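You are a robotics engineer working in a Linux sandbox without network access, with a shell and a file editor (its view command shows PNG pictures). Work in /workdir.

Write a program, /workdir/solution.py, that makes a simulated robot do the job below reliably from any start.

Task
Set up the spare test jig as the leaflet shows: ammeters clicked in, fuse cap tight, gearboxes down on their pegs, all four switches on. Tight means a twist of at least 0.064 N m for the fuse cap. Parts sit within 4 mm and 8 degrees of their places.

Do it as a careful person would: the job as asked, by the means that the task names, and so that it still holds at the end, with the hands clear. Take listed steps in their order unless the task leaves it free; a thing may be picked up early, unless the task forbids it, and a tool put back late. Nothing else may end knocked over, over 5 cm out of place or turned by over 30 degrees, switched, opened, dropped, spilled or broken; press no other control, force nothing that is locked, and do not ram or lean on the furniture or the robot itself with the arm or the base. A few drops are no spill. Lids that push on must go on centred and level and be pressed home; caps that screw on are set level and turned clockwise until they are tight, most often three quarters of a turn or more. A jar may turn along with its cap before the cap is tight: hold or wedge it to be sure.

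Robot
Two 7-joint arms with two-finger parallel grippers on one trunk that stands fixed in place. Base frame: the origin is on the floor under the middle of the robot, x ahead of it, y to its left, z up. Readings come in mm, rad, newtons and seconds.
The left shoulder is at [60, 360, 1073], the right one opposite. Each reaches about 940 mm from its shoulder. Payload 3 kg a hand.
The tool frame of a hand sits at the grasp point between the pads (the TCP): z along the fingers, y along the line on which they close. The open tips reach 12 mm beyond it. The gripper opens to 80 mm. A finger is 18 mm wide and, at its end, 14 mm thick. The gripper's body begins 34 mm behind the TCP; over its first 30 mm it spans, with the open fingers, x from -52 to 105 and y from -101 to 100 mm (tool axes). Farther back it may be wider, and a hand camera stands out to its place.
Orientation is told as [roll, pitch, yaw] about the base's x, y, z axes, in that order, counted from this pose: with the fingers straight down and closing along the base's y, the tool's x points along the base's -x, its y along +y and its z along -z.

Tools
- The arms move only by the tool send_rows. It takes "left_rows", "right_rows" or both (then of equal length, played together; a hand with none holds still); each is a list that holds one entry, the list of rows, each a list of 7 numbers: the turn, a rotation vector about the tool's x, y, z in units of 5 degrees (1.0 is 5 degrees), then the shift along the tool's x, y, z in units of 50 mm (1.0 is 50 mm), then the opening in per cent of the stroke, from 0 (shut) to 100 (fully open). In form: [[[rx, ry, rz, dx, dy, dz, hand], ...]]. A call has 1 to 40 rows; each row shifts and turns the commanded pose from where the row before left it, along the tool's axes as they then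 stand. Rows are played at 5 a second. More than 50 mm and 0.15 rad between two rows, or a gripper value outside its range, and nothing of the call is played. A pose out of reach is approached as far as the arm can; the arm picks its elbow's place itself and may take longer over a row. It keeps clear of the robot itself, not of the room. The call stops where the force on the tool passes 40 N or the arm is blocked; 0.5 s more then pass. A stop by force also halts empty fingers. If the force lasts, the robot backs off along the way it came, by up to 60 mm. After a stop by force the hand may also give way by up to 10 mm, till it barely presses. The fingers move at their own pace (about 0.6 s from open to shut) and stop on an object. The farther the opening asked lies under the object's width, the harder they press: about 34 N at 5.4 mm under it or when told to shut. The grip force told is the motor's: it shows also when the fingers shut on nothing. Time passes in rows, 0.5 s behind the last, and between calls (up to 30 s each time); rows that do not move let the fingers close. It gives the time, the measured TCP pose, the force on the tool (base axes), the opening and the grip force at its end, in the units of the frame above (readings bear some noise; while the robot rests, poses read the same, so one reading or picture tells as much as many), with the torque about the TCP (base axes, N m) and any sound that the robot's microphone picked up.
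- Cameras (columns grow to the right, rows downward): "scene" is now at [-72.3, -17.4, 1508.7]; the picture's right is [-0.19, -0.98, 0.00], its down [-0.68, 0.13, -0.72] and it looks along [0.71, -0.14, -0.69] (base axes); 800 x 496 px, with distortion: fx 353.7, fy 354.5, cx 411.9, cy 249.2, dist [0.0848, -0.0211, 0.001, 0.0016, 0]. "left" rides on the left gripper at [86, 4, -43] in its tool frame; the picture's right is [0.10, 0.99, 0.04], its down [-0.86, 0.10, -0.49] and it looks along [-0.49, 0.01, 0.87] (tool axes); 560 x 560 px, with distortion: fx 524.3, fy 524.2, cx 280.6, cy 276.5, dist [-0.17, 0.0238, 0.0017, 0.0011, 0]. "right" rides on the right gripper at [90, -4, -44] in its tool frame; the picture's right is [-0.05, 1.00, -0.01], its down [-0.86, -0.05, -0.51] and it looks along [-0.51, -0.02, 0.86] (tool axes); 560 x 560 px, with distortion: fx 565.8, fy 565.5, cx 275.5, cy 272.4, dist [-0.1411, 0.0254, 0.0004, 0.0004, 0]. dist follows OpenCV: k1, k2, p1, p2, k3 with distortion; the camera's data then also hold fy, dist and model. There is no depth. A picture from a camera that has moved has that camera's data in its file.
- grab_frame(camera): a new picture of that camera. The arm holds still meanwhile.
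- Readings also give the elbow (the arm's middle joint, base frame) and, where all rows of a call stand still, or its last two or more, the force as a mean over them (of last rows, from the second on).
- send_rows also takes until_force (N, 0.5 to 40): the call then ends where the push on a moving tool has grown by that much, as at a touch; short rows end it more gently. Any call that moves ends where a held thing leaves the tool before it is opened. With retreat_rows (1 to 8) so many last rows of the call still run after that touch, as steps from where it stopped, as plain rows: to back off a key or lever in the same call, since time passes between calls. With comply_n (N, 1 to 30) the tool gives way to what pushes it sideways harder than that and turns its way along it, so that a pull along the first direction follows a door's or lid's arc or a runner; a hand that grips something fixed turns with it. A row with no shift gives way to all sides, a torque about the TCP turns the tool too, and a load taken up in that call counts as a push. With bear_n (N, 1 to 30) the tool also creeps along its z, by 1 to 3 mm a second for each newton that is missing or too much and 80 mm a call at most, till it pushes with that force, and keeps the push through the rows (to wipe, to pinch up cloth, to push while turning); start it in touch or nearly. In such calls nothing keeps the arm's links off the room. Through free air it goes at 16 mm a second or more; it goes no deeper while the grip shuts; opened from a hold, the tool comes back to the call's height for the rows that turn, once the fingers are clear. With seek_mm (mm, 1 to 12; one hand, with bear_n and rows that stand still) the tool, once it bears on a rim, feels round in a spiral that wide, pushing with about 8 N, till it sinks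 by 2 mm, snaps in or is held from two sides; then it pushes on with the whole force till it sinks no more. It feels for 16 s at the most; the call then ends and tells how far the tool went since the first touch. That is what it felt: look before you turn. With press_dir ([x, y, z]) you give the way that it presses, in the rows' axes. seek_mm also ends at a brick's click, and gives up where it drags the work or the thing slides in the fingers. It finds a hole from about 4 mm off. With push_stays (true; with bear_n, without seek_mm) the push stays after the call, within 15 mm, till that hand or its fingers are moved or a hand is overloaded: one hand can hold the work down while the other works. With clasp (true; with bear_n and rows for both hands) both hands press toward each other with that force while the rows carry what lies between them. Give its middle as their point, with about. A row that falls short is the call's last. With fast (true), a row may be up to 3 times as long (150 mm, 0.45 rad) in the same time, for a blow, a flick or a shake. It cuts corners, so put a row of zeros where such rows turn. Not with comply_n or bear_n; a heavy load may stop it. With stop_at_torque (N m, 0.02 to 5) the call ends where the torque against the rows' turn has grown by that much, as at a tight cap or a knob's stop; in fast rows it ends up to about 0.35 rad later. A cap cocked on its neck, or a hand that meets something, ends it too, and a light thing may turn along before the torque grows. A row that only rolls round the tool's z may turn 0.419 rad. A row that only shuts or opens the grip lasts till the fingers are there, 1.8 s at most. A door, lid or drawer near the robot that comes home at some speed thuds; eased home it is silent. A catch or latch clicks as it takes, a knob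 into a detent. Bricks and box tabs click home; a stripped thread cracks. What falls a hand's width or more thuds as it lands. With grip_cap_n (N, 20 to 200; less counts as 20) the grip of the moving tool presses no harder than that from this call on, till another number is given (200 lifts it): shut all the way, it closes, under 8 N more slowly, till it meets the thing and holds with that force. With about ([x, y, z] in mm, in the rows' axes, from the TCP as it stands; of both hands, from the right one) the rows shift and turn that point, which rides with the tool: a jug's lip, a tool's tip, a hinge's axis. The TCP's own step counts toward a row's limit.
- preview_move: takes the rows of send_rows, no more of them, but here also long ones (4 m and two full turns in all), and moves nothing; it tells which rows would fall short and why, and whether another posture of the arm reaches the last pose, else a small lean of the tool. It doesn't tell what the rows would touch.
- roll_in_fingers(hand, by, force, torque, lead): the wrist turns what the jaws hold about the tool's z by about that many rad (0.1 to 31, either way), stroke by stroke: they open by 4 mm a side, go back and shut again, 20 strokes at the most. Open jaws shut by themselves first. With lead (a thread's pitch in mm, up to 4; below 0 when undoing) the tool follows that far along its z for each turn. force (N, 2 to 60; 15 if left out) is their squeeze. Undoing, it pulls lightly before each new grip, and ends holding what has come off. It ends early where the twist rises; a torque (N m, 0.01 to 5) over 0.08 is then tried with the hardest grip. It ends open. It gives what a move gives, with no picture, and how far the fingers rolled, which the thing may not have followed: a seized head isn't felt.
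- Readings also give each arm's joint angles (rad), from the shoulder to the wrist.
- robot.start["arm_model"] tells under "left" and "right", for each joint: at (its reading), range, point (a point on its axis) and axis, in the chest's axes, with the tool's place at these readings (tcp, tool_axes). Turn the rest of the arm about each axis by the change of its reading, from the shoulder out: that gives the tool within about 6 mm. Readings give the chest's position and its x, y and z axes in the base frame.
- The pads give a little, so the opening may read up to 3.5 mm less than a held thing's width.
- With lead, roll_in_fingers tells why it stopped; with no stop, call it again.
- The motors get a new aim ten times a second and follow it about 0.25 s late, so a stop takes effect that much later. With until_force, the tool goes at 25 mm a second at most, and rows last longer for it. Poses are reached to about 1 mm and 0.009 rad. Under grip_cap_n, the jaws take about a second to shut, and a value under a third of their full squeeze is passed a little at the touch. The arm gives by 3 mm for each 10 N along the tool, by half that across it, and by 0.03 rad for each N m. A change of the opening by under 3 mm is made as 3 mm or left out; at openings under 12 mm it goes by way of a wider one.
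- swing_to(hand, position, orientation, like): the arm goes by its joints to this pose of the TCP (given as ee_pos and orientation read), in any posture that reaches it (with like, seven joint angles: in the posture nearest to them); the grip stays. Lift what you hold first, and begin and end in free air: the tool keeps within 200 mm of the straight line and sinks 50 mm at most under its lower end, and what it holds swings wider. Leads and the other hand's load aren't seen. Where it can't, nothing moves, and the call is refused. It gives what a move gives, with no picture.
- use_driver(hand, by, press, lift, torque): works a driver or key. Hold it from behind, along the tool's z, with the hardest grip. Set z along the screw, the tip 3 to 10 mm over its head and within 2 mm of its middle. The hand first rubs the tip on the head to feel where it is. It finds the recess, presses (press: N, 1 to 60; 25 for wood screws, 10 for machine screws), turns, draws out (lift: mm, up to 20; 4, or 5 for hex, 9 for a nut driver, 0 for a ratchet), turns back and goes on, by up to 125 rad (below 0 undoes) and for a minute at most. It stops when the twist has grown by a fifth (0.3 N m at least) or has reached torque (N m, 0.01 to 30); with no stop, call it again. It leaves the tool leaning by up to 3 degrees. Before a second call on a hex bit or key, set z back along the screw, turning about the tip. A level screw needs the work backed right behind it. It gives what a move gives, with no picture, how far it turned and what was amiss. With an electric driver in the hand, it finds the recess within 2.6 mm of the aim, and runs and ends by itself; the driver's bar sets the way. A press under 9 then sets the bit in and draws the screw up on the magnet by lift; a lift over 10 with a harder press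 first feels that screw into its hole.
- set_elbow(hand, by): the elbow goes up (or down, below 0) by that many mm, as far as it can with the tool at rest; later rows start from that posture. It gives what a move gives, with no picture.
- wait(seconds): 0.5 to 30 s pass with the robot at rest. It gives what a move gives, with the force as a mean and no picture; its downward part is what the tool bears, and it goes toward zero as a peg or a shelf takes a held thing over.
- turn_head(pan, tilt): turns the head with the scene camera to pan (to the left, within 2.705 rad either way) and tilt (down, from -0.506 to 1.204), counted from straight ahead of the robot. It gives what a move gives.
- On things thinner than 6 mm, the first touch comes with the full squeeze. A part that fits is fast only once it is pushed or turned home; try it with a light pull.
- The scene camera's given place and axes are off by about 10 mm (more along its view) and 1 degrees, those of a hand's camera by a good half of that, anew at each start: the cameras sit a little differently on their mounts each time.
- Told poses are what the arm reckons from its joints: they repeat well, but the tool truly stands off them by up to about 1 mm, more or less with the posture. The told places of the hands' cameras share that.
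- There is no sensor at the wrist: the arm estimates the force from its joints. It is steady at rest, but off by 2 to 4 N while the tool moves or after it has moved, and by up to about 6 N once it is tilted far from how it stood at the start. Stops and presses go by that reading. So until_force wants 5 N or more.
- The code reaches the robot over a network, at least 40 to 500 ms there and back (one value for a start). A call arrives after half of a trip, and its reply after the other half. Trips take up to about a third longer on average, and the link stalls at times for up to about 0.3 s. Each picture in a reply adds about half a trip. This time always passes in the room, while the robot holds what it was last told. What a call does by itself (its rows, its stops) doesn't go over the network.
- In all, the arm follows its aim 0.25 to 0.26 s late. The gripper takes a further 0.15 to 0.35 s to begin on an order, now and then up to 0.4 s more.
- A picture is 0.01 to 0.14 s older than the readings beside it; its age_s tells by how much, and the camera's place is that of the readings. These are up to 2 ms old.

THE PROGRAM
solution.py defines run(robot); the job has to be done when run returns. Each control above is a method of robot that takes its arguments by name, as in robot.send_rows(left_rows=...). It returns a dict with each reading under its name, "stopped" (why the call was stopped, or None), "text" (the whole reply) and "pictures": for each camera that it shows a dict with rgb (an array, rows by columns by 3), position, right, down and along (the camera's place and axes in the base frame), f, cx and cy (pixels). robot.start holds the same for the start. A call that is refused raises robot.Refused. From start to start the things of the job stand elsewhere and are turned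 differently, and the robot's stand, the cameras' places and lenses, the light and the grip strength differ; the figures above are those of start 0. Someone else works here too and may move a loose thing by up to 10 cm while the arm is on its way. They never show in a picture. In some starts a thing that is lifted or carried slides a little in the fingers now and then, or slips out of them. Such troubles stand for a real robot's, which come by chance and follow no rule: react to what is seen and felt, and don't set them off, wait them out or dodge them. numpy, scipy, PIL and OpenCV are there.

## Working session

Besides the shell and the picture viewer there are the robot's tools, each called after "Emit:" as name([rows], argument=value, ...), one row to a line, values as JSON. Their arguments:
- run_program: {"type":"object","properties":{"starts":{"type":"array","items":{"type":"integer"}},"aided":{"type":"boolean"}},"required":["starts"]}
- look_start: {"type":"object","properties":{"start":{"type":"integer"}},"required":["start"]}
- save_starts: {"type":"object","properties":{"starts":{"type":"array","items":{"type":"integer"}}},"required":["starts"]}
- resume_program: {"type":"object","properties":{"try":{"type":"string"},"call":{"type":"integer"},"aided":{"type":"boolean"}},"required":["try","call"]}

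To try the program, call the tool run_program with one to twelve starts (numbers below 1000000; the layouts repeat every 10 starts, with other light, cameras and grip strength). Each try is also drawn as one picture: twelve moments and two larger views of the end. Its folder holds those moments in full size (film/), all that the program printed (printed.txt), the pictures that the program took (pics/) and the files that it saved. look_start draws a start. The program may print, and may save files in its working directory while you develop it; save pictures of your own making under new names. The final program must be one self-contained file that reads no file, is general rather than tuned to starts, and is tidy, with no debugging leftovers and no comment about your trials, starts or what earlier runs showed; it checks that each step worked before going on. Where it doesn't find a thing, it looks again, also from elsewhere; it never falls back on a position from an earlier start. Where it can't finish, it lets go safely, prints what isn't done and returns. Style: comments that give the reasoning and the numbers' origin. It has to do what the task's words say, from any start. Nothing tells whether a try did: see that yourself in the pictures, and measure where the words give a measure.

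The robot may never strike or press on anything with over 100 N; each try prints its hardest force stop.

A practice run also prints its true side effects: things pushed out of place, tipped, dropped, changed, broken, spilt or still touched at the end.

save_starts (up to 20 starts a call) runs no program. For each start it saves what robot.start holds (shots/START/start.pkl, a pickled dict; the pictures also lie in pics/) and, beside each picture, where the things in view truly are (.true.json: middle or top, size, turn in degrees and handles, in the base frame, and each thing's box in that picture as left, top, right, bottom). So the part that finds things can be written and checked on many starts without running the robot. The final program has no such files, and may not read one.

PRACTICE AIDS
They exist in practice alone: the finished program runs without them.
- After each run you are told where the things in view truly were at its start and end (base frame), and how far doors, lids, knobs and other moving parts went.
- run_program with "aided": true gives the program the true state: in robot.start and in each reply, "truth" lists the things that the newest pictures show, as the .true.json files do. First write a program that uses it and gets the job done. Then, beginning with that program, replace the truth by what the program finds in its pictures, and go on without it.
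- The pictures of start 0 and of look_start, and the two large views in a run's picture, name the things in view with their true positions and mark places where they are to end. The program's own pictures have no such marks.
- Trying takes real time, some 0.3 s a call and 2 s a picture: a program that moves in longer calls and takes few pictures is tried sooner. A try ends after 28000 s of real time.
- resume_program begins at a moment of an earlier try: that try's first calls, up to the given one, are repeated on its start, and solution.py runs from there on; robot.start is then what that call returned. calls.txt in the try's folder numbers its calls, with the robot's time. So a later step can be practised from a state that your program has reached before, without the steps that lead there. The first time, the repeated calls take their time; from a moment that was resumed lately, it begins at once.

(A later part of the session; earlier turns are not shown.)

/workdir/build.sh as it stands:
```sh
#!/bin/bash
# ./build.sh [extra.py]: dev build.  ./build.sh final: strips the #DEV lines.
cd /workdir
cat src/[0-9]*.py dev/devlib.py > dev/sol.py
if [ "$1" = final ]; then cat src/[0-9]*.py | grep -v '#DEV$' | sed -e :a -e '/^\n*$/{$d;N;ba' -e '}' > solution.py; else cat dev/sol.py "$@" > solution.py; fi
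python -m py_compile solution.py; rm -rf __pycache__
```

```bash
cd /workdir && cat dev/rv.py dev/f.sh dev/t_risk.py; grep -n "fall_risk" -A14 src/45_jig.py | head -60; cat dev/full.py; ls runs/036_start129/film
```

```text
from data import *
import sys,os,warnings; warnings.simplefilter('ignore')
class R: pass
def at(run,call):
    cps=sorted(int(os.path.basename(f)[2:-4]) for f in glob.glob(f'/workdir/runs/{run}/cp*.pkl'))
    r=R(); r.start={}; return restore(r,run,max(c for c in cps if c<=call),live=False)
def vw(run,cell,call):
    g=[int(l.split()[0]) for l in open(f'/workdir/runs/{run}/calls.txt') if 'grab_frame' in l]
    fs=sorted(glob.glob(f'/workdir/runs/{run}/pics/*.png'),key=lambda f:int(os.path.basename(f).split('_')[0]))[3:]
    f=fs[g.index(call)]; h=[h for h in cell.hands if h.name in os.path.basename(f)][0]; p=loadpic(f)
    return View(p,h.camera,finger_boxes(40).grown(6).at(told_pose(p)@inverse(h.told_mount)))
f () 
{ 
    awk -v a=$2 -v b=$3 '$1>=a && $1<=b' runs/$1/log.txt | grep -v -E "CHECKPOINT|PRINT" | sed 's/the force on the tool changed by as much as was asked; the commanded pose now//' | cut -c1-${4:-170}
}
from rv import *
import sol, time
sol.note = lambda *a: None
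class Done(Exception): pass
runs = sys.argv[1:]
tot = []
for run in runs:
    cps=sorted(int(os.path.basename(f)[2:-4]) for f in glob.glob(f'/workdir/runs/{run}/cp*.pkl'))
    for c in cps:
        st = pickle.load(open(f'/workdir/runs/{run}/cp{c}.pkl','rb'))
        if all(h[4] is None for h in st['hands']): continue
        cell = at(run, c); h = cell.carrier; track = []
        def swing(q, splits=3):
            qs = np.linspace(h.joints, q, 30)
            track.append(apply(inverse(cell.jig.T) @ h.arm.forward(qs)[0] @ h.load_pose, h.load.kind.centre))
            T = h.arm.forward(q)[0]
            cell.readings = dict(cell.readings); cell.readings[h.name+'_joint angles'] = q; cell.readings[h.name+'_ee_pos'] = T[:3,3]
            cell.readings[h.name+'_orientation'] = Rotation.from_matrix(T[:3, :3] @ TOOL_DOWN).as_euler("xyz")
        def done(*a, **k): raise Done()
        def park():
            o = h.other; q = o.arm.solve(o.rest)[0][0]; cell.readings = dict(cell.readings)
            cell.readings[o.name+'_joint angles'] = q; cell.readings[o.name+'_ee_pos'] = o.rest[:3,3]; cell.readings[o.name+'_orientation'] = [0,0,0]
        h.swing = swing; h.other.grip = done; h.other.look_at = done; h.other.park = park; h.glide = done
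        t=time.time()
        try: advance(h, Prospects(cell, h.load.kind))
        except Done: pass
        except Setback as e: print(run, c, e); continue
        if not track: continue
        p = np.concatenate(track); ds = norm(np.diff(p,axis=0),axis=1); p=p[1:]
        risk = ((p[:,2]/150)**2*(1+2*((p[:,1]>200)|(p[:,1]<20)))*ds).sum()/300
        tot.append((risk, ds.sum(), p[:,2].max(), p[:,1].min()))
        print(run[-3:], c, h.load.kind.name[:3], h.name[0], 'legs', len(track), 'len', round(ds.sum()), 'zmax', round(p[:,2].max()), 'y', round(p[:,1].min()), round(p[:,1].max()), 'end', p[-1].round(), 'risk %.1f'%risk, '%.0fs'%(time.time()-t))
print('MEAN', np.mean(tot,0))
31:    def fall_risk(self, points):
32-        """How bad a fall from these places would be; 1 for a low carry over the middle of the bench.
33-
34-        A part may bounce as far as it has fallen: off the front edge, or behind the jig and out of reach.
35-        """
36-        _, y, z = np.moveaxis(apply(inverse(self.T), points), -1, 0)
37-        return (z / 150) ** 2 * (1 + ((y - 100) / 90) ** 2) + np.exp(np.minimum(-y / 30, 4))
38-
39-
40-def spot_jig(view):
41-    """Match the jig's plan (white deck, grey plates, black sockets) against a view laid flat."""
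42-    cell = 4.0
43-    level = USUAL_BENCH_HEIGHT + PLATE_TOP
44-    xs, ys = np.arange(200, 1300, cell), np.arange(-1000, 1000, cell)
45-    ground = np.stack(np.broadcast_arrays(xs[:, None], ys, level), -1)

_run = run
def run(robot):
    import builtins
    builtins_print = builtins.print
    globals()['print'] = lambda *a: note('PRINT', *a)
    try: _run(Spy(robot))
    except Exception:
        note('CRASH', traceback.format_exc()); builtins_print(traceback.format_exc()[-600:])
    lines = open('log.txt').read().split('\n')
    builtins_print('calls', DEV['calls'], 'sim', round(DEV['t']), 'real', round(time.time() - DEV['t0']), 'setbacks', sum('SETBACK' in l for l in lines), 'searches', sum(' SEARCH' in l for l in lines), [l for l in lines if 'Giving up' in l])
00_0s.png
01_36s.png
02_109s.png
03_158s.png
04_226s.png
05_357s.png
06_501s.png
07_769s.png
08_900s.png
09_1066s.png
10_1314s.png
11_1521s.png
```

View /workdir/runs/036_start129/film.png

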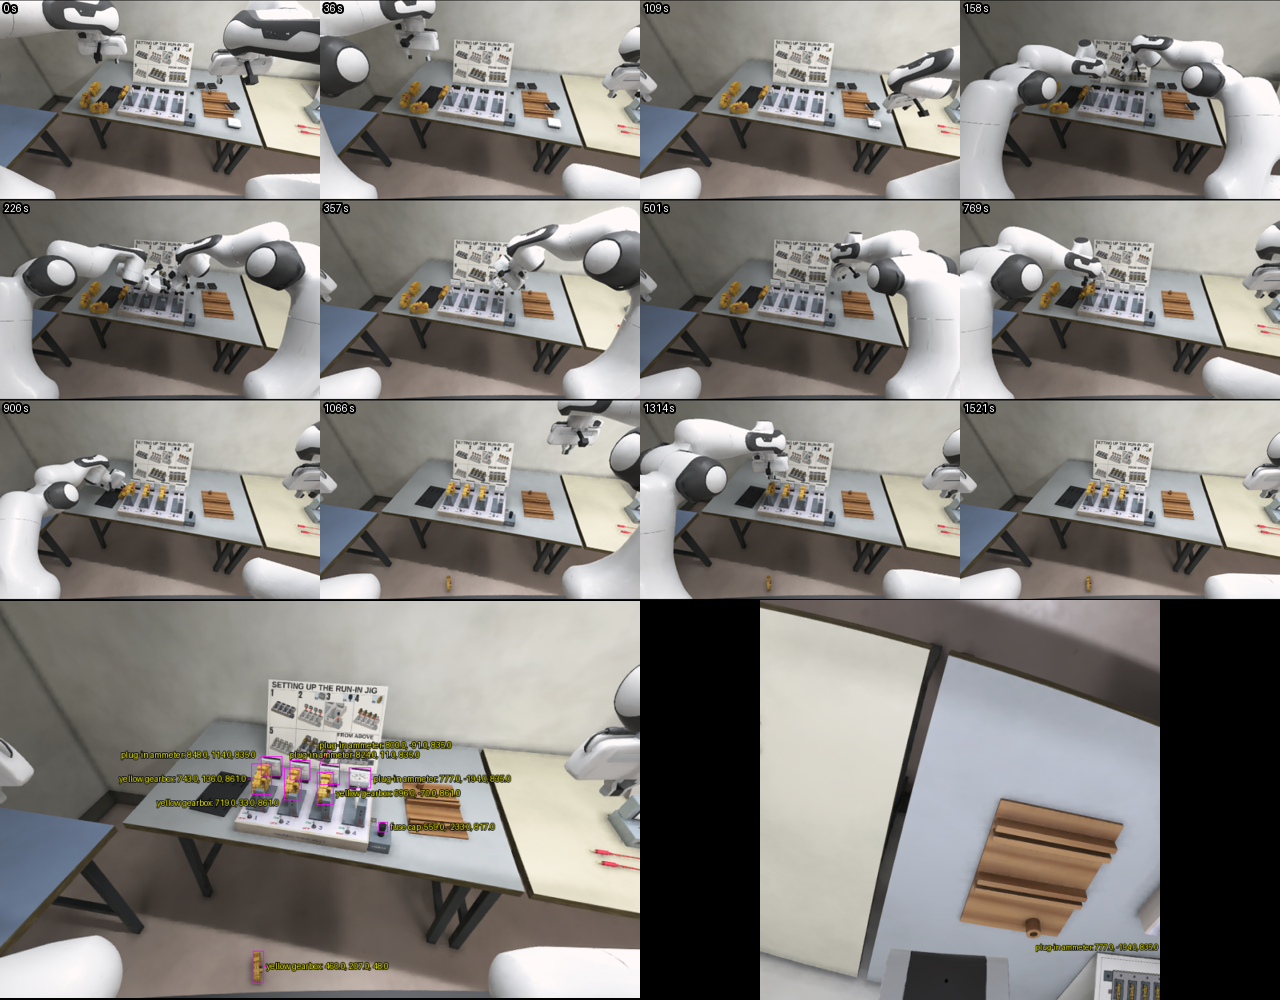

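```bash
cd /workdir && ./build.sh dev/full.py && cd dev && timeout 550 python t_risk.py 036_start129 036_start127
```

```text
129 58 amm r legs 1 len 298 zmax 169 y 55 93 end [228.  93. 169.] risk 0.6 3s
129 71 amm l legs 3 len 486 zmax 210 y 80 215 end [-158.  215.  134.] risk 2.9 2s
129 106 amm r legs 1 len 347 zmax 171 y 88 192 end [225.  88. 171.] risk 0.7 3s
129 120 amm l legs 3 len 272 zmax 210 y 100 215 end [-53. 215. 134.] risk 2.3 1s
129 152 amm r legs 2 len 455 zmax 210 y 100 394 end [164. 104. 209.] risk 2.3 3s
129 166 amm l legs 3 len 130 zmax 225 y 68 113 end [177.  86. 192.] risk 0.9 4s
129 181 amm r legs 3 len 222 zmax 210 y 89 215 end [158. 215. 134.] risk 1.7 2s
129 214 amm r legs 3 len 554 zmax 223 y 100 379 end [160. 104. 195.] risk 2.1 4s
129 228 amm l legs 3 len 263 zmax 237 y 84 215 end [ 53. 215. 134.] risk 1.8 1s
129 272 fus r legs 3 len 300 zmax 126 y 12 291 end [244.  12. 126.] risk 0.7 7s
129 385 gea l legs 3 len 295 zmax 210 y -20 108 end [-154.  108.  182.] risk 1.4 1s
129 414 gea l legs 3 len 559 zmax 252 y 14 112 end [-49. 108. 182.] risk 3.7 2s
129 446 gea l legs 3 len 615 zmax 282 y 74 159 end [ 56. 108. 182.] risk 4.5 2s
129 482 gea l legs 3 len 319 zmax 258 y 90 169 end [-96.  96. 218.] risk 1.9 4s
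129 494 gea r legs 3 len 339 zmax 262 y 104 118 end [162. 108. 182.] risk 2.8 1s
127 59 amm r legs 2 len 409 zmax 180 y 68 104 end [120.  98. 180.] risk 1.4 5s
127 72 amm l legs 2 len 355 zmax 210 y 98 205 end [-151.  205.  129.] risk 1.9 2s
127 111 amm r legs 2 len 405 zmax 210 y 94 239 end [-11.  99. 184.] risk 1.9 5s
127 126 amm l legs 3 len 261 zmax 210 y 96 205 end [-50. 205. 129.] risk 1.3 2s
127 184 amm r legs 2 len 147 zmax 210 y 83 148 end [-30.  98. 206.] risk 0.8 6s
127 199 amm l legs 2 len 95 zmax 229 y 86 102 end [ -2.  96. 225.] risk 0.6 5s
127 214 amm r legs 4 len 330 zmax 241 y 90 205 end [151. 205. 129.] risk 2.1 2s
127 249 amm r legs 3 len 562 zmax 210 y 100 231 end [ 38. 103. 184.] risk 2.2 7s
127 261 amm l legs 3 len 292 zmax 210 y 96 205 end [-50. 205. 129.] risk 1.5 2s
127 294 amm r legs 2 len 343 zmax 210 y 88 119 end [ 16.  88. 197.] risk 1.7 6s
127 308 amm l legs 2 len 240 zmax 286 y 84 103 end [ -7.  97. 193.] risk 2.1 6s
127 322 amm r legs 3 len 187 zmax 210 y 96 205 end [ 50. 205. 129.] risk 1.0 1s
127 358 fus r legs 1 len 377 zmax 122 y 11 349 end [234.  11. 122.] risk 0.7 5s
127 472 gea l legs 3 len 263 zmax 210 y -29 103 end [-148.  103.  175.] risk 1.2 1s
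127 505 gea l legs 3 len 530 zmax 234 y 93 123 end [-47. 103. 175.] risk 3.0 2s
127 515 gea l legs 2 len 207 zmax 208 y 95 140 end [ -6. 123. 191.] risk 1.2 4s
127 531 gea r legs 1 len 23 zmax 184 y 89 107 end [-237.   89.  184.] risk 0.1 4s
127 544 gea l legs 3 len 518 zmax 275 y 33 104 end [-47. 103. 175.] risk 3.0 2s
127 635 gea l legs 3 len 576 zmax 211 y 86 271 end [-78.  86. 211.] risk 2.4 4s
127 647 gea r legs 3 len 159 zmax 210 y 87 103 end [155. 103. 175.] risk 0.9 1s
127 683 gea l legs 2 len 299 zmax 194 y 92 277 end [-249.   92.  182.] risk 2.7 3s
127 697 gea r legs 2 len 211 zmax 278 y 54 101 end [-192.   99.  245.] risk 1.8 3s
127 708 gea l legs 3 len 702 zmax 363 y 53 106 end [ 54. 103. 175.] risk 7.7 2s
MEAN [  1.93 340.61 220.03  73.21]
```

```bash
cd /workdir && grep -h -E "left the tool|slipped out|slid too" runs/03[1-3]_*/log.txt runs/036_*/log.txt runs/02[6-9]*/log.txt runs/030*/log.txt 2>/dev/null | grep -v PRINT | cut -c1-170; for r in runs/03[1236]_*; do echo $r $(grep -c "SETBACK.*slipped" $r/log.txt) $(grep -c HANDOVER $r/log.txt); done
```

```text
314 812s SETBACK the fuse cap has slid too far in the fingers
526 1048s SETBACK the gearbox has slid too far for this handover
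534 1072s SETBACK the gearbox has slid too far for this handover
675 1168s SETBACK the gearbox has slid too far in the fingers
323 567s     > swing_to ['hand' 'position' 'orientation' 'like'] stopped (right hand): the held thing left the tool; the commanded pose is now the measured one 
323 567s SETBACK the fuse cap slipped out of the fingers
252 803s     > swing_to ['hand' 'position' 'orientation' 'like'] stopped (right hand): the held thing left the tool; the commanded pose is now the measured one heard: thu
252 803s SETBACK stopped on the way: stopped (right hand): the held thing left the tool; the commanded pose is now the measured one
253 820s SETBACK the ammeter slipped out of the fingers
198 631s     > swing_to ['hand' 'position' 'orientation' 'like'] stopped (left hand): the held thing left the tool; the commanded pose is now the measured one heard: thud
198 631s SETBACK stopped on the way: stopped (left hand): the held thing left the tool; the commanded pose is now the measured one
199 651s SETBACK the ammeter slipped out of the fingers
557 1456s     > send_rows [] stopped in row 7 (left hand): the held thing left the tool; the commanded pose is now the measured one 
557 1456s SETBACK the gearbox slipped out of the fingers
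130 266s     > swing_to ['hand' 'position' 'orientation' 'like'] stopped (left hand): the held thing left the tool; the commanded pose is now the measured one 
131 268s SETBACK the ammeter slipped out of the fingers
515 1031s SETBACK the gearbox has slid too far in the fingers
580 1162s     > send_rows ['until_force'] stopped in row 15 (left hand): the held thing left the tool; the commanded pose is now the measured one 
581 1164s SETBACK the gearbox slipped out of the fingers
496 935s     > swing_to ['hand' 'position' 'orientation' 'like'] stopped (right hand): the held thing left the tool; the commanded pose is now the measured one heard: thu
497 937s SETBACK the gearbox slipped out of the fingers
84 178s     > swing_to ['hand' 'position' 'orientation' 'like'] stopped (left hand): the held thing left the tool; the commanded pose is now the measured one 
84 178s SETBACK the gearbox slipped out of the fingers
runs/031_start110 0 8
runs/031_start112 0 6
runs/031_start118 0 9
runs/031_start119 0 6
runs/032_start111 0 9
runs/032_start113 0 4
runs/032_start114 0 9
runs/032_start116 0 8
runs/032_start117 0 12
runs/032_start120 0 14
runs/033_start115 1 9
runs/033_start121 0 9
runs/033_start123 1 13
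runs/033_start133 2 9
runs/036_start122 0 6
runs/036_start124 0 8
runs/036_start126 0 8
runs/036_start127 2 12
runs/036_start128 0 7
runs/036_start129 1 6
```

```bash
cd /workdir && cat src/00_head.py src/10_geometry.py src/20_arm.py src/60_cell.py
```

```text
"""Set up the run-in jig: ammeters, fuse cap, gearboxes, switches, in the leaflet's order."""

from contextlib import suppress
from copy import copy
from functools import cached_property, partial

import cv2
import numpy as np
from numpy.linalg import norm
from scipy.optimize import least_squares
from scipy.sparse.csgraph import dijkstra
from scipy.spatial import ConvexHull
from scipy.spatial.transform import Rotation


# ---------------------------------------------------------------------------
# Geometry. A pose is a 4 x 4 matrix in mm; most helpers also take stacks.
# ---------------------------------------------------------------------------

EX, EY, EZ = np.eye(3)


def unit(v):
    v = np.asarray(v, float)
    return v / np.maximum(norm(v, axis=-1, keepdims=True), 1e-9)


def angle_between(a, b):
    return np.degrees(np.arccos(np.clip((unit(a) * unit(b)).sum(-1), -1, 1)))


def pose(R=np.eye(3), p=(0, 0, 0)):
    R, p = np.asarray(R, float), np.asarray(p, float)
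    T = np.zeros(np.broadcast_shapes(R.shape[:-2], p.shape[:-1]) + (4, 4))
    T[..., :3, :3], T[..., :3, 3], T[..., 3, 3] = R, p, 1
    return T


def shift(p):
    return pose(p=p)


def rotation(vector):
    vector = np.array(vector, float)
    return Rotation.from_rotvec(vector.reshape(-1, 3)).as_matrix().reshape(vector.shape + (3,))


def rotation_vector(R):
    return Rotation.from_matrix(R[..., :3, :3]).as_rotvec()


def turn(axis, degrees, about=(0, 0, 0)):
    R = rotation(np.radians(degrees)[..., None] * unit(axis))
    about = np.asarray(about, float)
    return pose(R, about - (R @ about[..., None])[..., 0])


def frame(z, x, p=(0, 0, 0)):
    """The pose with this z axis and with its x axis as near to x as can be."""
    z = unit(z)
    y = unit(np.cross(z, x))
    return pose(np.stack(np.broadcast_arrays(np.cross(y, z), y, z), -1), p)


def inverse(T):
    Rt = np.swapaxes(T[..., :3, :3], -1, -2)
    return pose(Rt, -(Rt @ T[..., :3, 3:])[..., 0])


def apply(T, points):
    """Points (3 or n x 3) carried by one pose or by a stack of poses."""
    points = np.asarray(points, float)
    if points.ndim == 1:
        return T[..., :3, :3] @ points + T[..., :3, 3]
    return points @ np.swapaxes(T[..., :3, :3], -1, -2) + T[..., None, :3, 3]


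def nudged(T, step):
    """T shifted by step[:3] (mm) and turned by step[3:] (rad) in its own axes."""
    return T @ pose(rotation(step[..., 3:6]), step[..., :3])


def apart(A, B):
    """Distance (mm) and angle (degrees) between poses."""
    cosine = ((A[..., :3, :3] * B[..., :3, :3]).sum((-1, -2)) - 1) / 2
    return norm(A[..., :3, 3] - B[..., :3, 3], axis=-1), np.degrees(np.arccos(np.clip(cosine, -1, 1)))


def grid(*axes):
    """All combinations of the given values, as one flat array per axis."""
    return [a.ravel() for a in np.meshgrid(*[np.asarray(a, float) for a in axes], indexing="ij")]


def first_of_each(items, groups):
    """The items that come first in their group, in their order."""
    return items[np.sort(np.unique(groups, return_index=True)[1])]


def evolve(rng, stems, changes, low, high, cost_of, brood=4000):
    """Improve the changes (rows between low and high) to numbered stems by rounds of random steps.

    The best of each stem lives on, so that the outcome stays varied. Gives the best stems and their changes.
    """
    for spread, litter in ((0.2, 10), (0.12, 16), (0.08, 25), (0.05, 25), (0.03, 25), (0.015, 25), (0, 25)):
        order = np.argsort(cost_of(stems, changes))
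        best = first_of_each(order, stems[order])[:brood // litter]
        steps = rng.normal(size=(brood // len(best) if spread else 1, len(best), len(low))) * spread * (high - low)
        steps *= rng.random(steps.shape) < 0.5
        steps[0] = 0
        stems, changes = np.tile(stems[best], len(steps)), np.clip(changes[best] + steps, low, high).reshape(-1, len(low))
    return stems, changes


class Boxes:
    """Oriented boxes: poses (... x n x 4 x 4) and half sizes (n x 3)."""

    def __init__(self, poses=np.zeros((0, 4, 4)), halves=np.zeros((0, 3))):
        self.poses, self.halves = poses, halves

    @staticmethod
    def spanning(spans, scale=1.0):
        """Boxes from rows of (x0, x1, y0, y1, z0, z1)."""
        spans = np.array(spans, float).reshape(-1, 3, 2) * scale
        return Boxes(shift(spans.mean(2)), np.ptp(spans, axis=2) / 2)

    def at(self, T):
        return Boxes(T[..., None, :, :] @ self.poses, self.halves)

    def grown(self, margin):
        return Boxes(self.poses, self.halves + margin)

    def lowest(self, T):
        """The height of the boxes' lowest corner when they are carried by T."""
        up = (T[..., None, 2:3, :] @ self.poses)[..., 0, :]
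        return (up[..., 3] - (abs(up[..., :3]) * self.halves).sum(-1)).min(-1)

    def distances(self, point):
        return norm(np.maximum(abs(apply(inverse(self.poses), point)) - self.halves, 0), axis=1)

    def contain(self, points):
        flat, inside = np.float32(points.reshape(-1, 3).T), False
        for T, half in zip(np.float32(inverse(self.poses)), np.float32(self.halves)):
            inside = inside | (abs(T[:3, :3] @ flat + T[:3, 3:]) < half[:, None]).all(0)
        return inside.reshape(points.shape[:-1])

    def near(self, point, distance):
        keep = self.distances(point) < distance
        return Boxes(self.poses[keep], self.halves[keep])

    def without(self, point):
        """All boxes but those that hold the point."""
        keep = self.distances(point) > 0
        return Boxes(self.poses[keep], self.halves[keep])

    def __add__(self, other):
        lead = np.broadcast_shapes(self.poses.shape[:-3], other.poses.shape[:-3])
        both = [np.broadcast_to(b.poses, lead + b.poses.shape[-3:]) for b in (self, other)]
        return Boxes(np.concatenate(both, -3), np.concatenate([self.halves, other.halves]))

    def screen(self, eye, points):
        """Which points lie in or behind a box, seen from the eye."""
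        hidden = np.zeros(len(points), bool)
        if not len(points):
            return hidden
        rays, to_boxes = points - eye, self.poses[:, :3, 3] - eye
        middle, distances, radii = unit(rays.mean(0)), norm(to_boxes, axis=1), norm(self.halves, axis=1)
        cone = angle_between(rays, middle).max() + np.degrees(np.arcsin(np.minimum(radii / distances, 1)))
        near = (distances < radii) | (angle_between(to_boxes, middle) < cone)
        for T, half in zip(self.poses[near], self.halves[near, :, None]):
            origin, steps = ((eye - T[:3, 3]) @ T[:3, :3])[:, None], T[:3, :3].T @ rays.T + 1e-9
            a, b = (-half - origin) / steps, (half - origin) / steps
            enter, leave = np.minimum(a, b).max(0), np.maximum(a, b).min(0)
            hidden |= (enter < leave) & (enter < 1) & (enter > 0)
        return hidden

    def gap(self, other, enough=40.0):
        """Least gap to the other boxes by separating axes (below 0: overlap), capped at `enough`."""
        lead = np.broadcast_shapes(self.poses.shape[:-3], other.poses.shape[:-3])
        count = int(np.prod(lead))
        out = np.full(count, float(enough))
        if count and len(self.halves) and len(other.halves):
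            A, B = (np.broadcast_to(b.poses, lead + b.poses.shape[-3:]).reshape(count, -1, 4, 4)
                    for b in (self, other))
            radii = norm(self.halves, axis=1)
            for j, b in enumerate(other.halves):
                centres = (A[:, :, :3, 3] - B[:, j, None, :3, 3]) @ B[:, j, :3, :3]
                outside = norm(np.maximum(abs(centres) - b, 0), axis=-1)
                k, i = np.nonzero(outside - radii < np.maximum(out, 0)[:, None])
                if len(k):
                    R = np.swapaxes(B[k, j, :3, :3], 1, 2) @ A[k, i, :3, :3]
                    np.minimum.at(out, k, self._separation(R, centres[k, i], self.halves[i], b))
        return out.reshape(lead)

    @staticmethod
    def _separation(R, t, a, b):
        """Boxes of half sizes a at (R, t) against the box b at the origin."""
        size = abs(R)
        best = np.maximum((abs(t) - b - (size * a[:, None]).sum(2)).max(1),
                          (abs((t[:, :, None] * R).sum(1)) - a - b @ size).max(1))
        m, n = [1, 2, 0], [2, 0, 1]
        for i, (j, k) in enumerate(zip(m, n)):
            room = (abs(t[:, k, None] * R[:, j] - t[:, j, None] * R[:, k]) - b[j] * size[:, k] - b[k] * size[:, j]
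                    - a[:, m] * size[:, i][:, n] - a[:, n] * size[:, i][:, m])
            length = np.hypot(R[:, j], R[:, k])
            best = np.maximum(best, np.where(length > 0.05, room / np.maximum(length, 0.05), -np.inf).max(1))
        return best


# ---------------------------------------------------------------------------
# Arms: kinematics and shape.
# ---------------------------------------------------------------------------

# Links with all joints at zero, from robot.start["arm_model"].
UPPER_ARM = np.array([82.5, 0, 316])
FOREARM = np.array([-82.5, 0, 384])
WRIST_TO_TCP = np.array([-88.0, 0, 207])
STRETCH = norm(UPPER_ARM) + norm(FOREARM)
TOOL_DOWN = np.diag([-1.0, 1, -1])  # the tool's axes at roll = pitch = yaw = 0
STROKE = 80.0

# The last link and the round wrist joint (z along the tool, x toward the joint), and the forearm from that joint on.
WRIST_LINKS = Boxes.spanning([(-44, 44, -44, 44, -290, -140), (40, 138, -55, 55, -237, -177), (40, 118, -55, 55, -257, -157)])
FOREARM_LINK = Boxes.spanning([(-95, 95, -50, 50, -25, 400)])
# The hand in tool axes, from the task's figures and from pictures of one hand taken by the other:
# palm (front and rear half), the box on its back, the camera's stalk, and the flange.
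HAND_BODY = Boxes.spanning([(-20, 20, -101, 101, -64, -34), (-27, 27, -104, 104, -120, -64),
                            (-52, -18, -17, 17, -84, -39), (20, 90, -9, 9, -102, -64),
                            (-45, 52, -88, 88, -145, -105)])
CAMERA_CASE = Boxes.spanning([(-15, 15, -15, 15, -33, 0)])  # in the camera's own axes
USUAL_MOUNT = frame([-0.5, 0, 0.87], EY, [88, 0, -44])  # for planning; each start's own is read from its pictures
USUAL_BODY = HAND_BODY + CAMERA_CASE.at(USUAL_MOUNT)
# Each finger, when shut: a tip 14 mm thick, and a shank that steps out to 26 mm.
FINGER = Boxes.spanning([(-9, 9, 0, 14, -8, 11.5), (-10, 10, 2, 20, -15, -8), (-11, 11, 6, 26, -36, -15)])
TIP_TRACK = Boxes.spanning([(-9, 9, 0, 14, -60, 11.5)])  # what a tip sweeps on its way in
# The pad's middle, 16 x 18 mm, and spots spread evenly over it.
PAD_AREA, PAD_SPOTS = 16 * 18, np.array([(k * 0.618 % 1 * 16 - 8, 0, (k + 0.5) * 18 / 48 - 8) for k in range(48)])


def finger_boxes(opening, finger=FINGER):
    aside = shift(np.multiply.outer(opening, EY / 2))
    return finger.at(aside) + finger.at(turn(EZ, 180) @ aside)


def axis_rotation(axis, angle):
    R = np.zeros(np.shape(angle) + (3, 3))
    i, j = (axis + 1) % 3, (axis + 2) % 3
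    R[..., axis, axis] = 1
    R[..., i, i] = R[..., j, j] = np.cos(angle)
    R[..., j, i] = np.sin(angle)
    R[..., i, j] = -R[..., j, i]
    return R


class Kinematics:
    """Joints turn about z, y, z, y, z, y, z in turn; the left arm's z joints count the other way."""

    def __init__(self, model, chest):
        self.shoulder = np.add(model["point"][0], chest)
        self.side = np.sign(self.shoulder[1])
        self.signs = np.where(np.arange(7) % 2, 1, model["axis"][0][2]).round()
        self.low, self.high = np.array(model["range"]).T

    def forward(self, q):
        """Tool pose, elbow and wrist point for joint angles (... x 7)."""
        a = np.moveaxis(np.asarray(q) * self.signs, -1, 0)
        R = axis_rotation(2, a[0]) @ axis_rotation(1, a[1]) @ axis_rotation(2, a[2])
        elbow = self.shoulder + R @ UPPER_ARM
        R = R @ axis_rotation(1, a[3])
        wrist = elbow + R @ FOREARM
        R = R @ axis_rotation(2, a[4]) @ axis_rotation(1, a[5])
        return pose(R @ axis_rotation(2, a[6]), wrist + R @ WRIST_TO_TCP), elbow, wrist

    def link_boxes(self, q):
        T, elbow, wrist = self.forward(q)
        wrist_frame = frame(T[..., :3, 2], wrist - T[..., :3, 3], T[..., :3, 3])
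        forearm_frame = frame(elbow - wrist, wrist_frame[..., :3, 1], wrist)
        return WRIST_LINKS.at(wrist_frame) + FOREARM_LINK.at(forearm_frame)

    def slack(self, T):
        """How far (mm) the arm stays from its full stretch at these poses, at best."""
        x, y, z = np.moveaxis(apply(inverse(T), self.shoulder), -1, 0)
        return STRETCH - np.hypot(np.hypot(x, y) + WRIST_TO_TCP[0], z + WRIST_TO_TCP[2])

    def solve(self, T, near=None, pull=0.15):
        """The easiest posture for each pose (n x 4 x 4) and its strain; inf where there is none.

        The last joint is sampled, and the other six follow in closed form. Strain grows near the
        joint limits, near full stretch and with a low or inward elbow; about 3 is comfortable.
        """
        T = np.asarray(T).reshape(-1, 4, 4)
        best, strain = np.zeros((len(T), 7)), np.full(len(T), np.inf)
        last = np.linspace(self.low[6] + 0.06, self.high[6] - 0.06, 64) * self.signs[6]
        to_shoulder = ((self.shoulder - T[:, :3, 3])[:, None] @ T[:, :3, :3])[:, 0]
        u = np.einsum("kij,nj->nki", axis_rotation(2, last), to_shoulder) + WRIST_TO_TCP
        span = norm(u, axis=-1)
        a, b = norm(UPPER_ARM), norm(FOREARM)
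        straight = np.arctan2(UPPER_ARM[0], UPPER_ARM[2]) - np.arctan2(FOREARM[0], FOREARM[2])
        q4 = straight + np.arccos(np.clip((span ** 2 - a * a - b * b) / (2 * a * b), -1, 1))
        vx = -(UPPER_ARM[0] * np.cos(q4) - UPPER_ARM[2] * np.sin(q4) + FOREARM[0])
        vz = -(UPPER_ARM[0] * np.sin(q4) + UPPER_ARM[2] * np.cos(q4) + FOREARM[2])
        ratio = vz / np.hypot(u[..., 0], u[..., 2])
        n, k = (np.tile(i, 2) for i in np.nonzero((span < STRETCH - 2) & (abs(ratio) < 1)))
        if not len(n):
            return best, strain
        u, q4, span, q7 = u[n, k], q4[n, k], span[n, k], last[k]
        branch = np.repeat([1, -1], len(n) // 2)
        q6 = np.arctan2(-u[:, 0], u[:, 2]) + branch * np.arccos(ratio[n, k])
        q5 = np.arctan2(0, vx[n, k]) - np.arctan2(u[:, 1], u[:, 0] * np.cos(q6) + u[:, 2] * np.sin(q6))
        R = (T[n, :3, :3] @ axis_rotation(2, -q7) @ axis_rotation(1, -q6) @ axis_rotation(2, -q5)
             @ axis_rotation(1, -q4))
        elbow = R @ UPPER_ARM
        base = ((np.maximum(260 - elbow[:, 2], 0) / 150) ** 2 + 40 / (STRETCH - span + 2)
                + (np.maximum(-self.side * elbow[:, 1] - 0.6 * np.maximum(elbow[:, 0], 0) - 60, 0) / 50) ** 2)
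        base[elbow[:, 2] < -110] = np.inf
        for flip in (1, -1):
            q = np.stack([np.arctan2(flip * R[:, 1, 2], flip * R[:, 0, 2]),
                          flip * np.arccos(np.clip(R[:, 2, 2], -1, 1)),
                          np.arctan2(flip * R[:, 2, 1], -flip * R[:, 2, 0]), q4, q5, q6, q7], 1) * self.signs
            q[:, :6] = (q[:, :6] + np.pi) % (2 * np.pi) - np.pi
            margin = np.minimum(q - self.low, self.high - q)
            cost = base + (0.25 / np.maximum(margin, 0.01)).sum(1) + q ** 2 @ [0.15, 0, 0.15, 0, 0.4, 0, 0]
            if near is not None:
                cost += pull * ((q - np.broadcast_to(near, best.shape)[n]) ** 2).sum(1)
            cost[margin.min(1) < 0.05] = np.inf
            np.minimum.at(strain, n, cost)
            won = np.isfinite(cost) & (cost == strain[n])
            best[n[won]] = q[won]
        return best, strain

    def strain(self, T):
        return self.solve(T)[1].reshape(np.shape(T)[:-2])


# ---------------------------------------------------------------------------
# The robot at the bench, and what it knows of the things there.
# ---------------------------------------------------------------------------

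# The trunk with the head, and the pillars that carry the shoulders, in the base frame.
TRUNK = Boxes.spanning([(-300, 60, -200, 200, 0, 1650), (-100, 170, -480, 480, 0, 1000)])
# Where the right hand looks, so that every spot of its half of the bench is seen from two sides or more:
# target (x, y in jig axes), distance, bearing and dip. The left hand mirrors them.
JIG_STOPS = [(120, 130, 300, -50, 55), (60, 200, 460, 0, 70), (130, 90, 280, 5, 78), (110, 170, 280, 35, 48)]
BENCH_STOPS = [(400, 40, 480, -30, 62), (400, 290, 480, -25, 62), *JIG_STOPS, (150, 270, 380, 70, 62),
               (400, 290, 460, 35, 62), (400, 40, 460, 45, 62), (260, 40, 440, 0, 78)]


class Cell:
    def __init__(self, robot):
        self.robot, self.readings = robot, robot.start
        self.hands = [Hand(self, "left"), Hand(self, "right")]
        self.head = Camera()
        self.jig = None
        self.leaflet = None
        self.holder = self.tray = Boxes()
        self.kinds = self.ammeter = self.cap = self.gearbox = None
        self.parts = []
        self.surveys = 0
        self.lost_track = False  # whether a part has gone missing since the last survey
        self.heard = ""  # the sounds since a part was last brought to its seat

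    def call(self, control, **arguments):
        try:
            self.readings = getattr(self.robot, control)(**arguments)
        except self.robot.Refused as refusal:
            raise Setback(f"the robot refused a move ({refusal})") from refusal
        self.heard += str(self.readings.get("heard", ""))
        return self.readings

    @property
    def clicked(self):
        """An ammeter snaps as it goes home and pops as it comes out."""
        return self.heard.rfind("snap") > self.heard.rfind("pop")

    def holds(self, part):
        return any(hand.load is part for hand in self.hands)

    @property
    def carrier(self):
        return next((hand for hand in self.hands if hand.load), None)

    def fixtures(self):
        """Boxes round what stays where it is: bench, jig and leaflet."""
        if not self.jig:
            return Boxes.spanning([(350, 1500, -1500, 1500, 0, USUAL_BENCH_HEIGHT + 150)])
        # The bench begins at most 100 mm before the switches; the next bench has tall things on it.
        boxes = Boxes.spanning([(-1500, 1500, -100, 900, -60, 0), (740, 1500, -100, 900, 0, 140),
                                (700, 1500, 230, 900, 0, 330)]).at(self.jig.T) + self.jig.boxes
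        return boxes + (self.leaflet or Boxes.spanning([(-330, 380, 290, 600, 0, 310)]).at(self.jig.T))

    def things(self, without=None):
        """Boxes round the holder and the parts that no hand holds."""
        lying = [part for part in self.parts if part is not without and not self.holds(part)]
        return sum((part.kind.boxes.at(part.T) for part in lying), self.holder)

    def hiders(self, without=None):
        """What may stand between a camera and a part."""
        return self.jig.boxes + (self.leaflet or Boxes()) + self.things(without)

    def obstacles(self, without=None):
        boxes = self.fixtures() + TRUNK + self.tray + self.things(without)
        if self.jig and not self.surveys:
            boxes += Boxes.spanning([(-650, 650, -100, 450, 0, 100)]).at(self.jig.T)
        return boxes

    def lookalike(self, kind):
        return self.holder if kind.lookalike == "wood" else self.tray

    def as_seen(self, part):
        """The part's kind, as it looks against what the part lies on."""
        hidden = part.kind is not self.cap and self.lookalike(part.kind).grown([-10, -10, 100]).contain(part.middle)
        return part.kind.camouflaged if hidden else part.kind

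    def loose(self, kind):
        return [part for part in self.parts if part.kind is kind and part.seat is None]

    def open_seats(self, kind):
        taken = [part.seat for part in self.parts if part.kind is kind]
        return [seat for seat in range(len(kind.seats(self.jig))) if seat not in taken]

    def seat_boxes(self, kind):
        """Boxes round the parts of this kind as they will sit."""
        return sum((kind.boxes.at(seat) for seat in kind.seats(self.jig)), Boxes())

    def onlooker(self, place):
        """The hand that is nearer to a place; the other one makes room for it."""
        hand = min(self.hands, key=lambda hand: norm(hand.arm.shoulder - place))
        with suppress(Setback):
            hand.other.park()
        return hand

    # -- the first look -----------------------------------------------------

    def head_view(self):
        return View(self.robot.grab_frame(camera="scene")["pictures"]["scene"], self.head,
                    self.hands[0].room_taken() + self.hands[1].room_taken())

    def find_jig(self):
        for hand in self.hands:
            hand.park()
        pan, tilt = self.readings["head pan, tilt"]
        for other_pan in (pan + 0.5, pan - 0.5, pan):
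            self.jig = spot_jig(self.head_view())
            if self.jig:
                return
            self.call("turn_head", pan=other_pan, tilt=tilt)
        raise Setback("the jig isn't to be seen")

    def tour(self, hand, stops, swerve=0):
        mirror = -hand.arm.side
        views = [hand.look_at(self.jig.point(mirror * x, y, 50), distance, self.jig.bearing + mirror * bearing + swerve, dip)
                 for x, y, distance, bearing, dip in stops]
        return [view for view in views if view]

    def survey(self, swerve):
        self.find_jig()
        views = []
        for hand in self.hands:
            own = self.tour(hand, BENCH_STOPS, swerve)
            hand.park()
            hand.camera.bench_rgb = bench_colour(self.jig, own)
            for view in own:
                view.balance(hand.camera.bench_rgb)
            views += own
        deck = apply(self.jig.T, self.jig.scale * np.stack(grid(range(-180, 181, 40), range(0, 221, 40), [DECK]), 1))
        of_jig = [view for hand in self.hands for view in sorted(
            (view for view in views if view.camera is hand.camera),
            key=lambda view: -view.sees(deck).mean() / norm(view.eye - deck.mean(0)) ** 2)[:4]]
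        self.jig, shares = calibrate(self.jig, of_jig, rough=True)
        note("jig", self.jig.T[:3, 3], self.jig.scale, np.array(shares), [views.index(v) for v in of_jig])  #DEV
        if np.median(shares) < 0.6:
            raise Setback("the jig's edges don't fit the pictures")
        self.jig = calibrate(self.jig, views)[0]  # the far views pin down its turn and scale
        note("jig", self.jig.T[:3, 3], self.jig.scale)  #DEV
        self.kinds = self.gearbox, self.ammeter, self.cap = [kind(self.jig.scale) for kind in (Gearbox, Ammeter, Cap)]
        self.take_stock(views)

    # -- keeping track ------------------------------------------------------

    def take_stock(self, views):
        plan = Plan(self.jig, views, 4, self.jig.boxes)
        self.leaflet = find_leaflet(plan, self.jig.boxes + self.things()) or self.leaflet
        self.holder, self.tray = find_holder(plan, self.jig.boxes), find_tray(plan)
        self.review(views, credit=-0.15)  # a doubtful part has to be found anew
        suspects = self.find_missing(views, self.kinds)
        self.surveys, self.lost_track = self.surveys + 1, False
        for suspect in suspects[:3] if self.surveys > 1 else ():
            self.look_for(suspect, 300)
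        for kind in (self.gearbox, self.ammeter) if self.surveys > 1 else ():
            if self.missing(kind) and len(self.lookalike(kind).halves):
                found = comb(kind.camouflaged, self.lookalike(kind), views, self.jig.bench, self.hiders())
                self.parts += [Part(kind, T) for T in found]

    def search(self):
        """Look over the whole bench anew, from other sides than the last time."""
        note("SEARCH")  #DEV
        views = []
        for hand in self.hands:
            hand.other.park()
            views += self.tour(hand, BENCH_STOPS, (0, 20, -20, 10, -10)[self.surveys % 5])
        self.take_stock(views)

    def missing(self, kind):
        return len(self.open_seats(kind)) - len(self.loose(kind))

    def find_missing(self, views, kinds):
        """Add the missing parts that these views show. Gives the near misses, the likeliest first."""
        suspects = []
        for kind in kinds:
            for floor in (0, DECK * self.jig.scale):  # on the bench, or fallen onto the jig
                if self.missing(kind):
                    found, misses = find_parts(kind, self.missing(kind), self.jig, views, self.hiders(),
                                               self.lookalike(kind), floor)
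                    self.parts += [Part(kind, T) for T in found]
                    suspects += [(lack, Part(kind, T)) for lack, T in misses]
        return [part for _, part in sorted(suspects, key=lambda suspect: suspect[0]) if self.missing(part.kind)]

    def look_for(self, part, distance):
        """Look for a missing part round a place where it may be."""
        if self.missing(part.kind):
            self.find_missing(self.look_round(part, distance, (40, 0, -40), 62), [part.kind])

    def look_round(self, part, distance, sides, dip):
        """Pictures of a part's place from several sides."""
        hand = self.onlooker(part.middle)
        away = part.middle - hand.arm.shoulder
        views = []
        for side in sides:
            view = hand.look_at(part.middle, distance, np.degrees(np.arctan2(away[1], away[0])) + side, dip, views, part)
            views += [view] if view else []
        return views

    def review(self, views, credit=0.06):
        """Refit the loose parts that these views show; those that are gone are struck off and returned."""
        gone = []
        for part in [part for kind in self.kinds for part in self.loose(kind)]:
            kind, hiders = self.as_seen(part), self.hiders(part)
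            showing = [view for view in views if view.sees(apply(part.T, kind.hull), hiders).mean() > 0.6]
            if len(showing) > 1:
                chosen = best_views(showing, part.middle, 0.7 * kind.size, hiders) if len(showing) > 4 else showing
                T, sure = settle(kind, part.T, chosen, hiders)
                sure += 0.1 * (kind.difference(T, part.T) < 3)  # two looks that agree back each other
                note("  review", kind.name, jig_xy(self, part), sure, kind.difference(T, part.T))  #DEV
                if sure < kind.sure_enough + 0.15 or kind.difference(T, part.T) > 3:
                    T, sure = max((T, sure), search_pose(kind, part.middle, chosen, self.jig.floor_under(part.middle), hiders),
                                  key=lambda fit: fit[1])
                    note("    searched", sure, kind.difference(T, part.T))  #DEV
                if sure + credit > kind.sure_enough:
                    part.T = T
                else:
                    self.parts.remove(part)
                    gone.append(part)
        show("review", views, [(p.kind.shape, p.T) for p in self.parts])  #DEV
        return gone

    def inspect(self, part):
        """Look closely at a part and its neighbours; look more widely for any that has been moved."""
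        for gone in self.review(self.look_round(part, 200 + 1.8 * part.kind.size, (-35, 35), 55)):
            known = len(self.parts)
            self.look_for(gone, 400)
            self.lost_track |= len(self.parts) == known and self.missing(gone.kind) > 0
```

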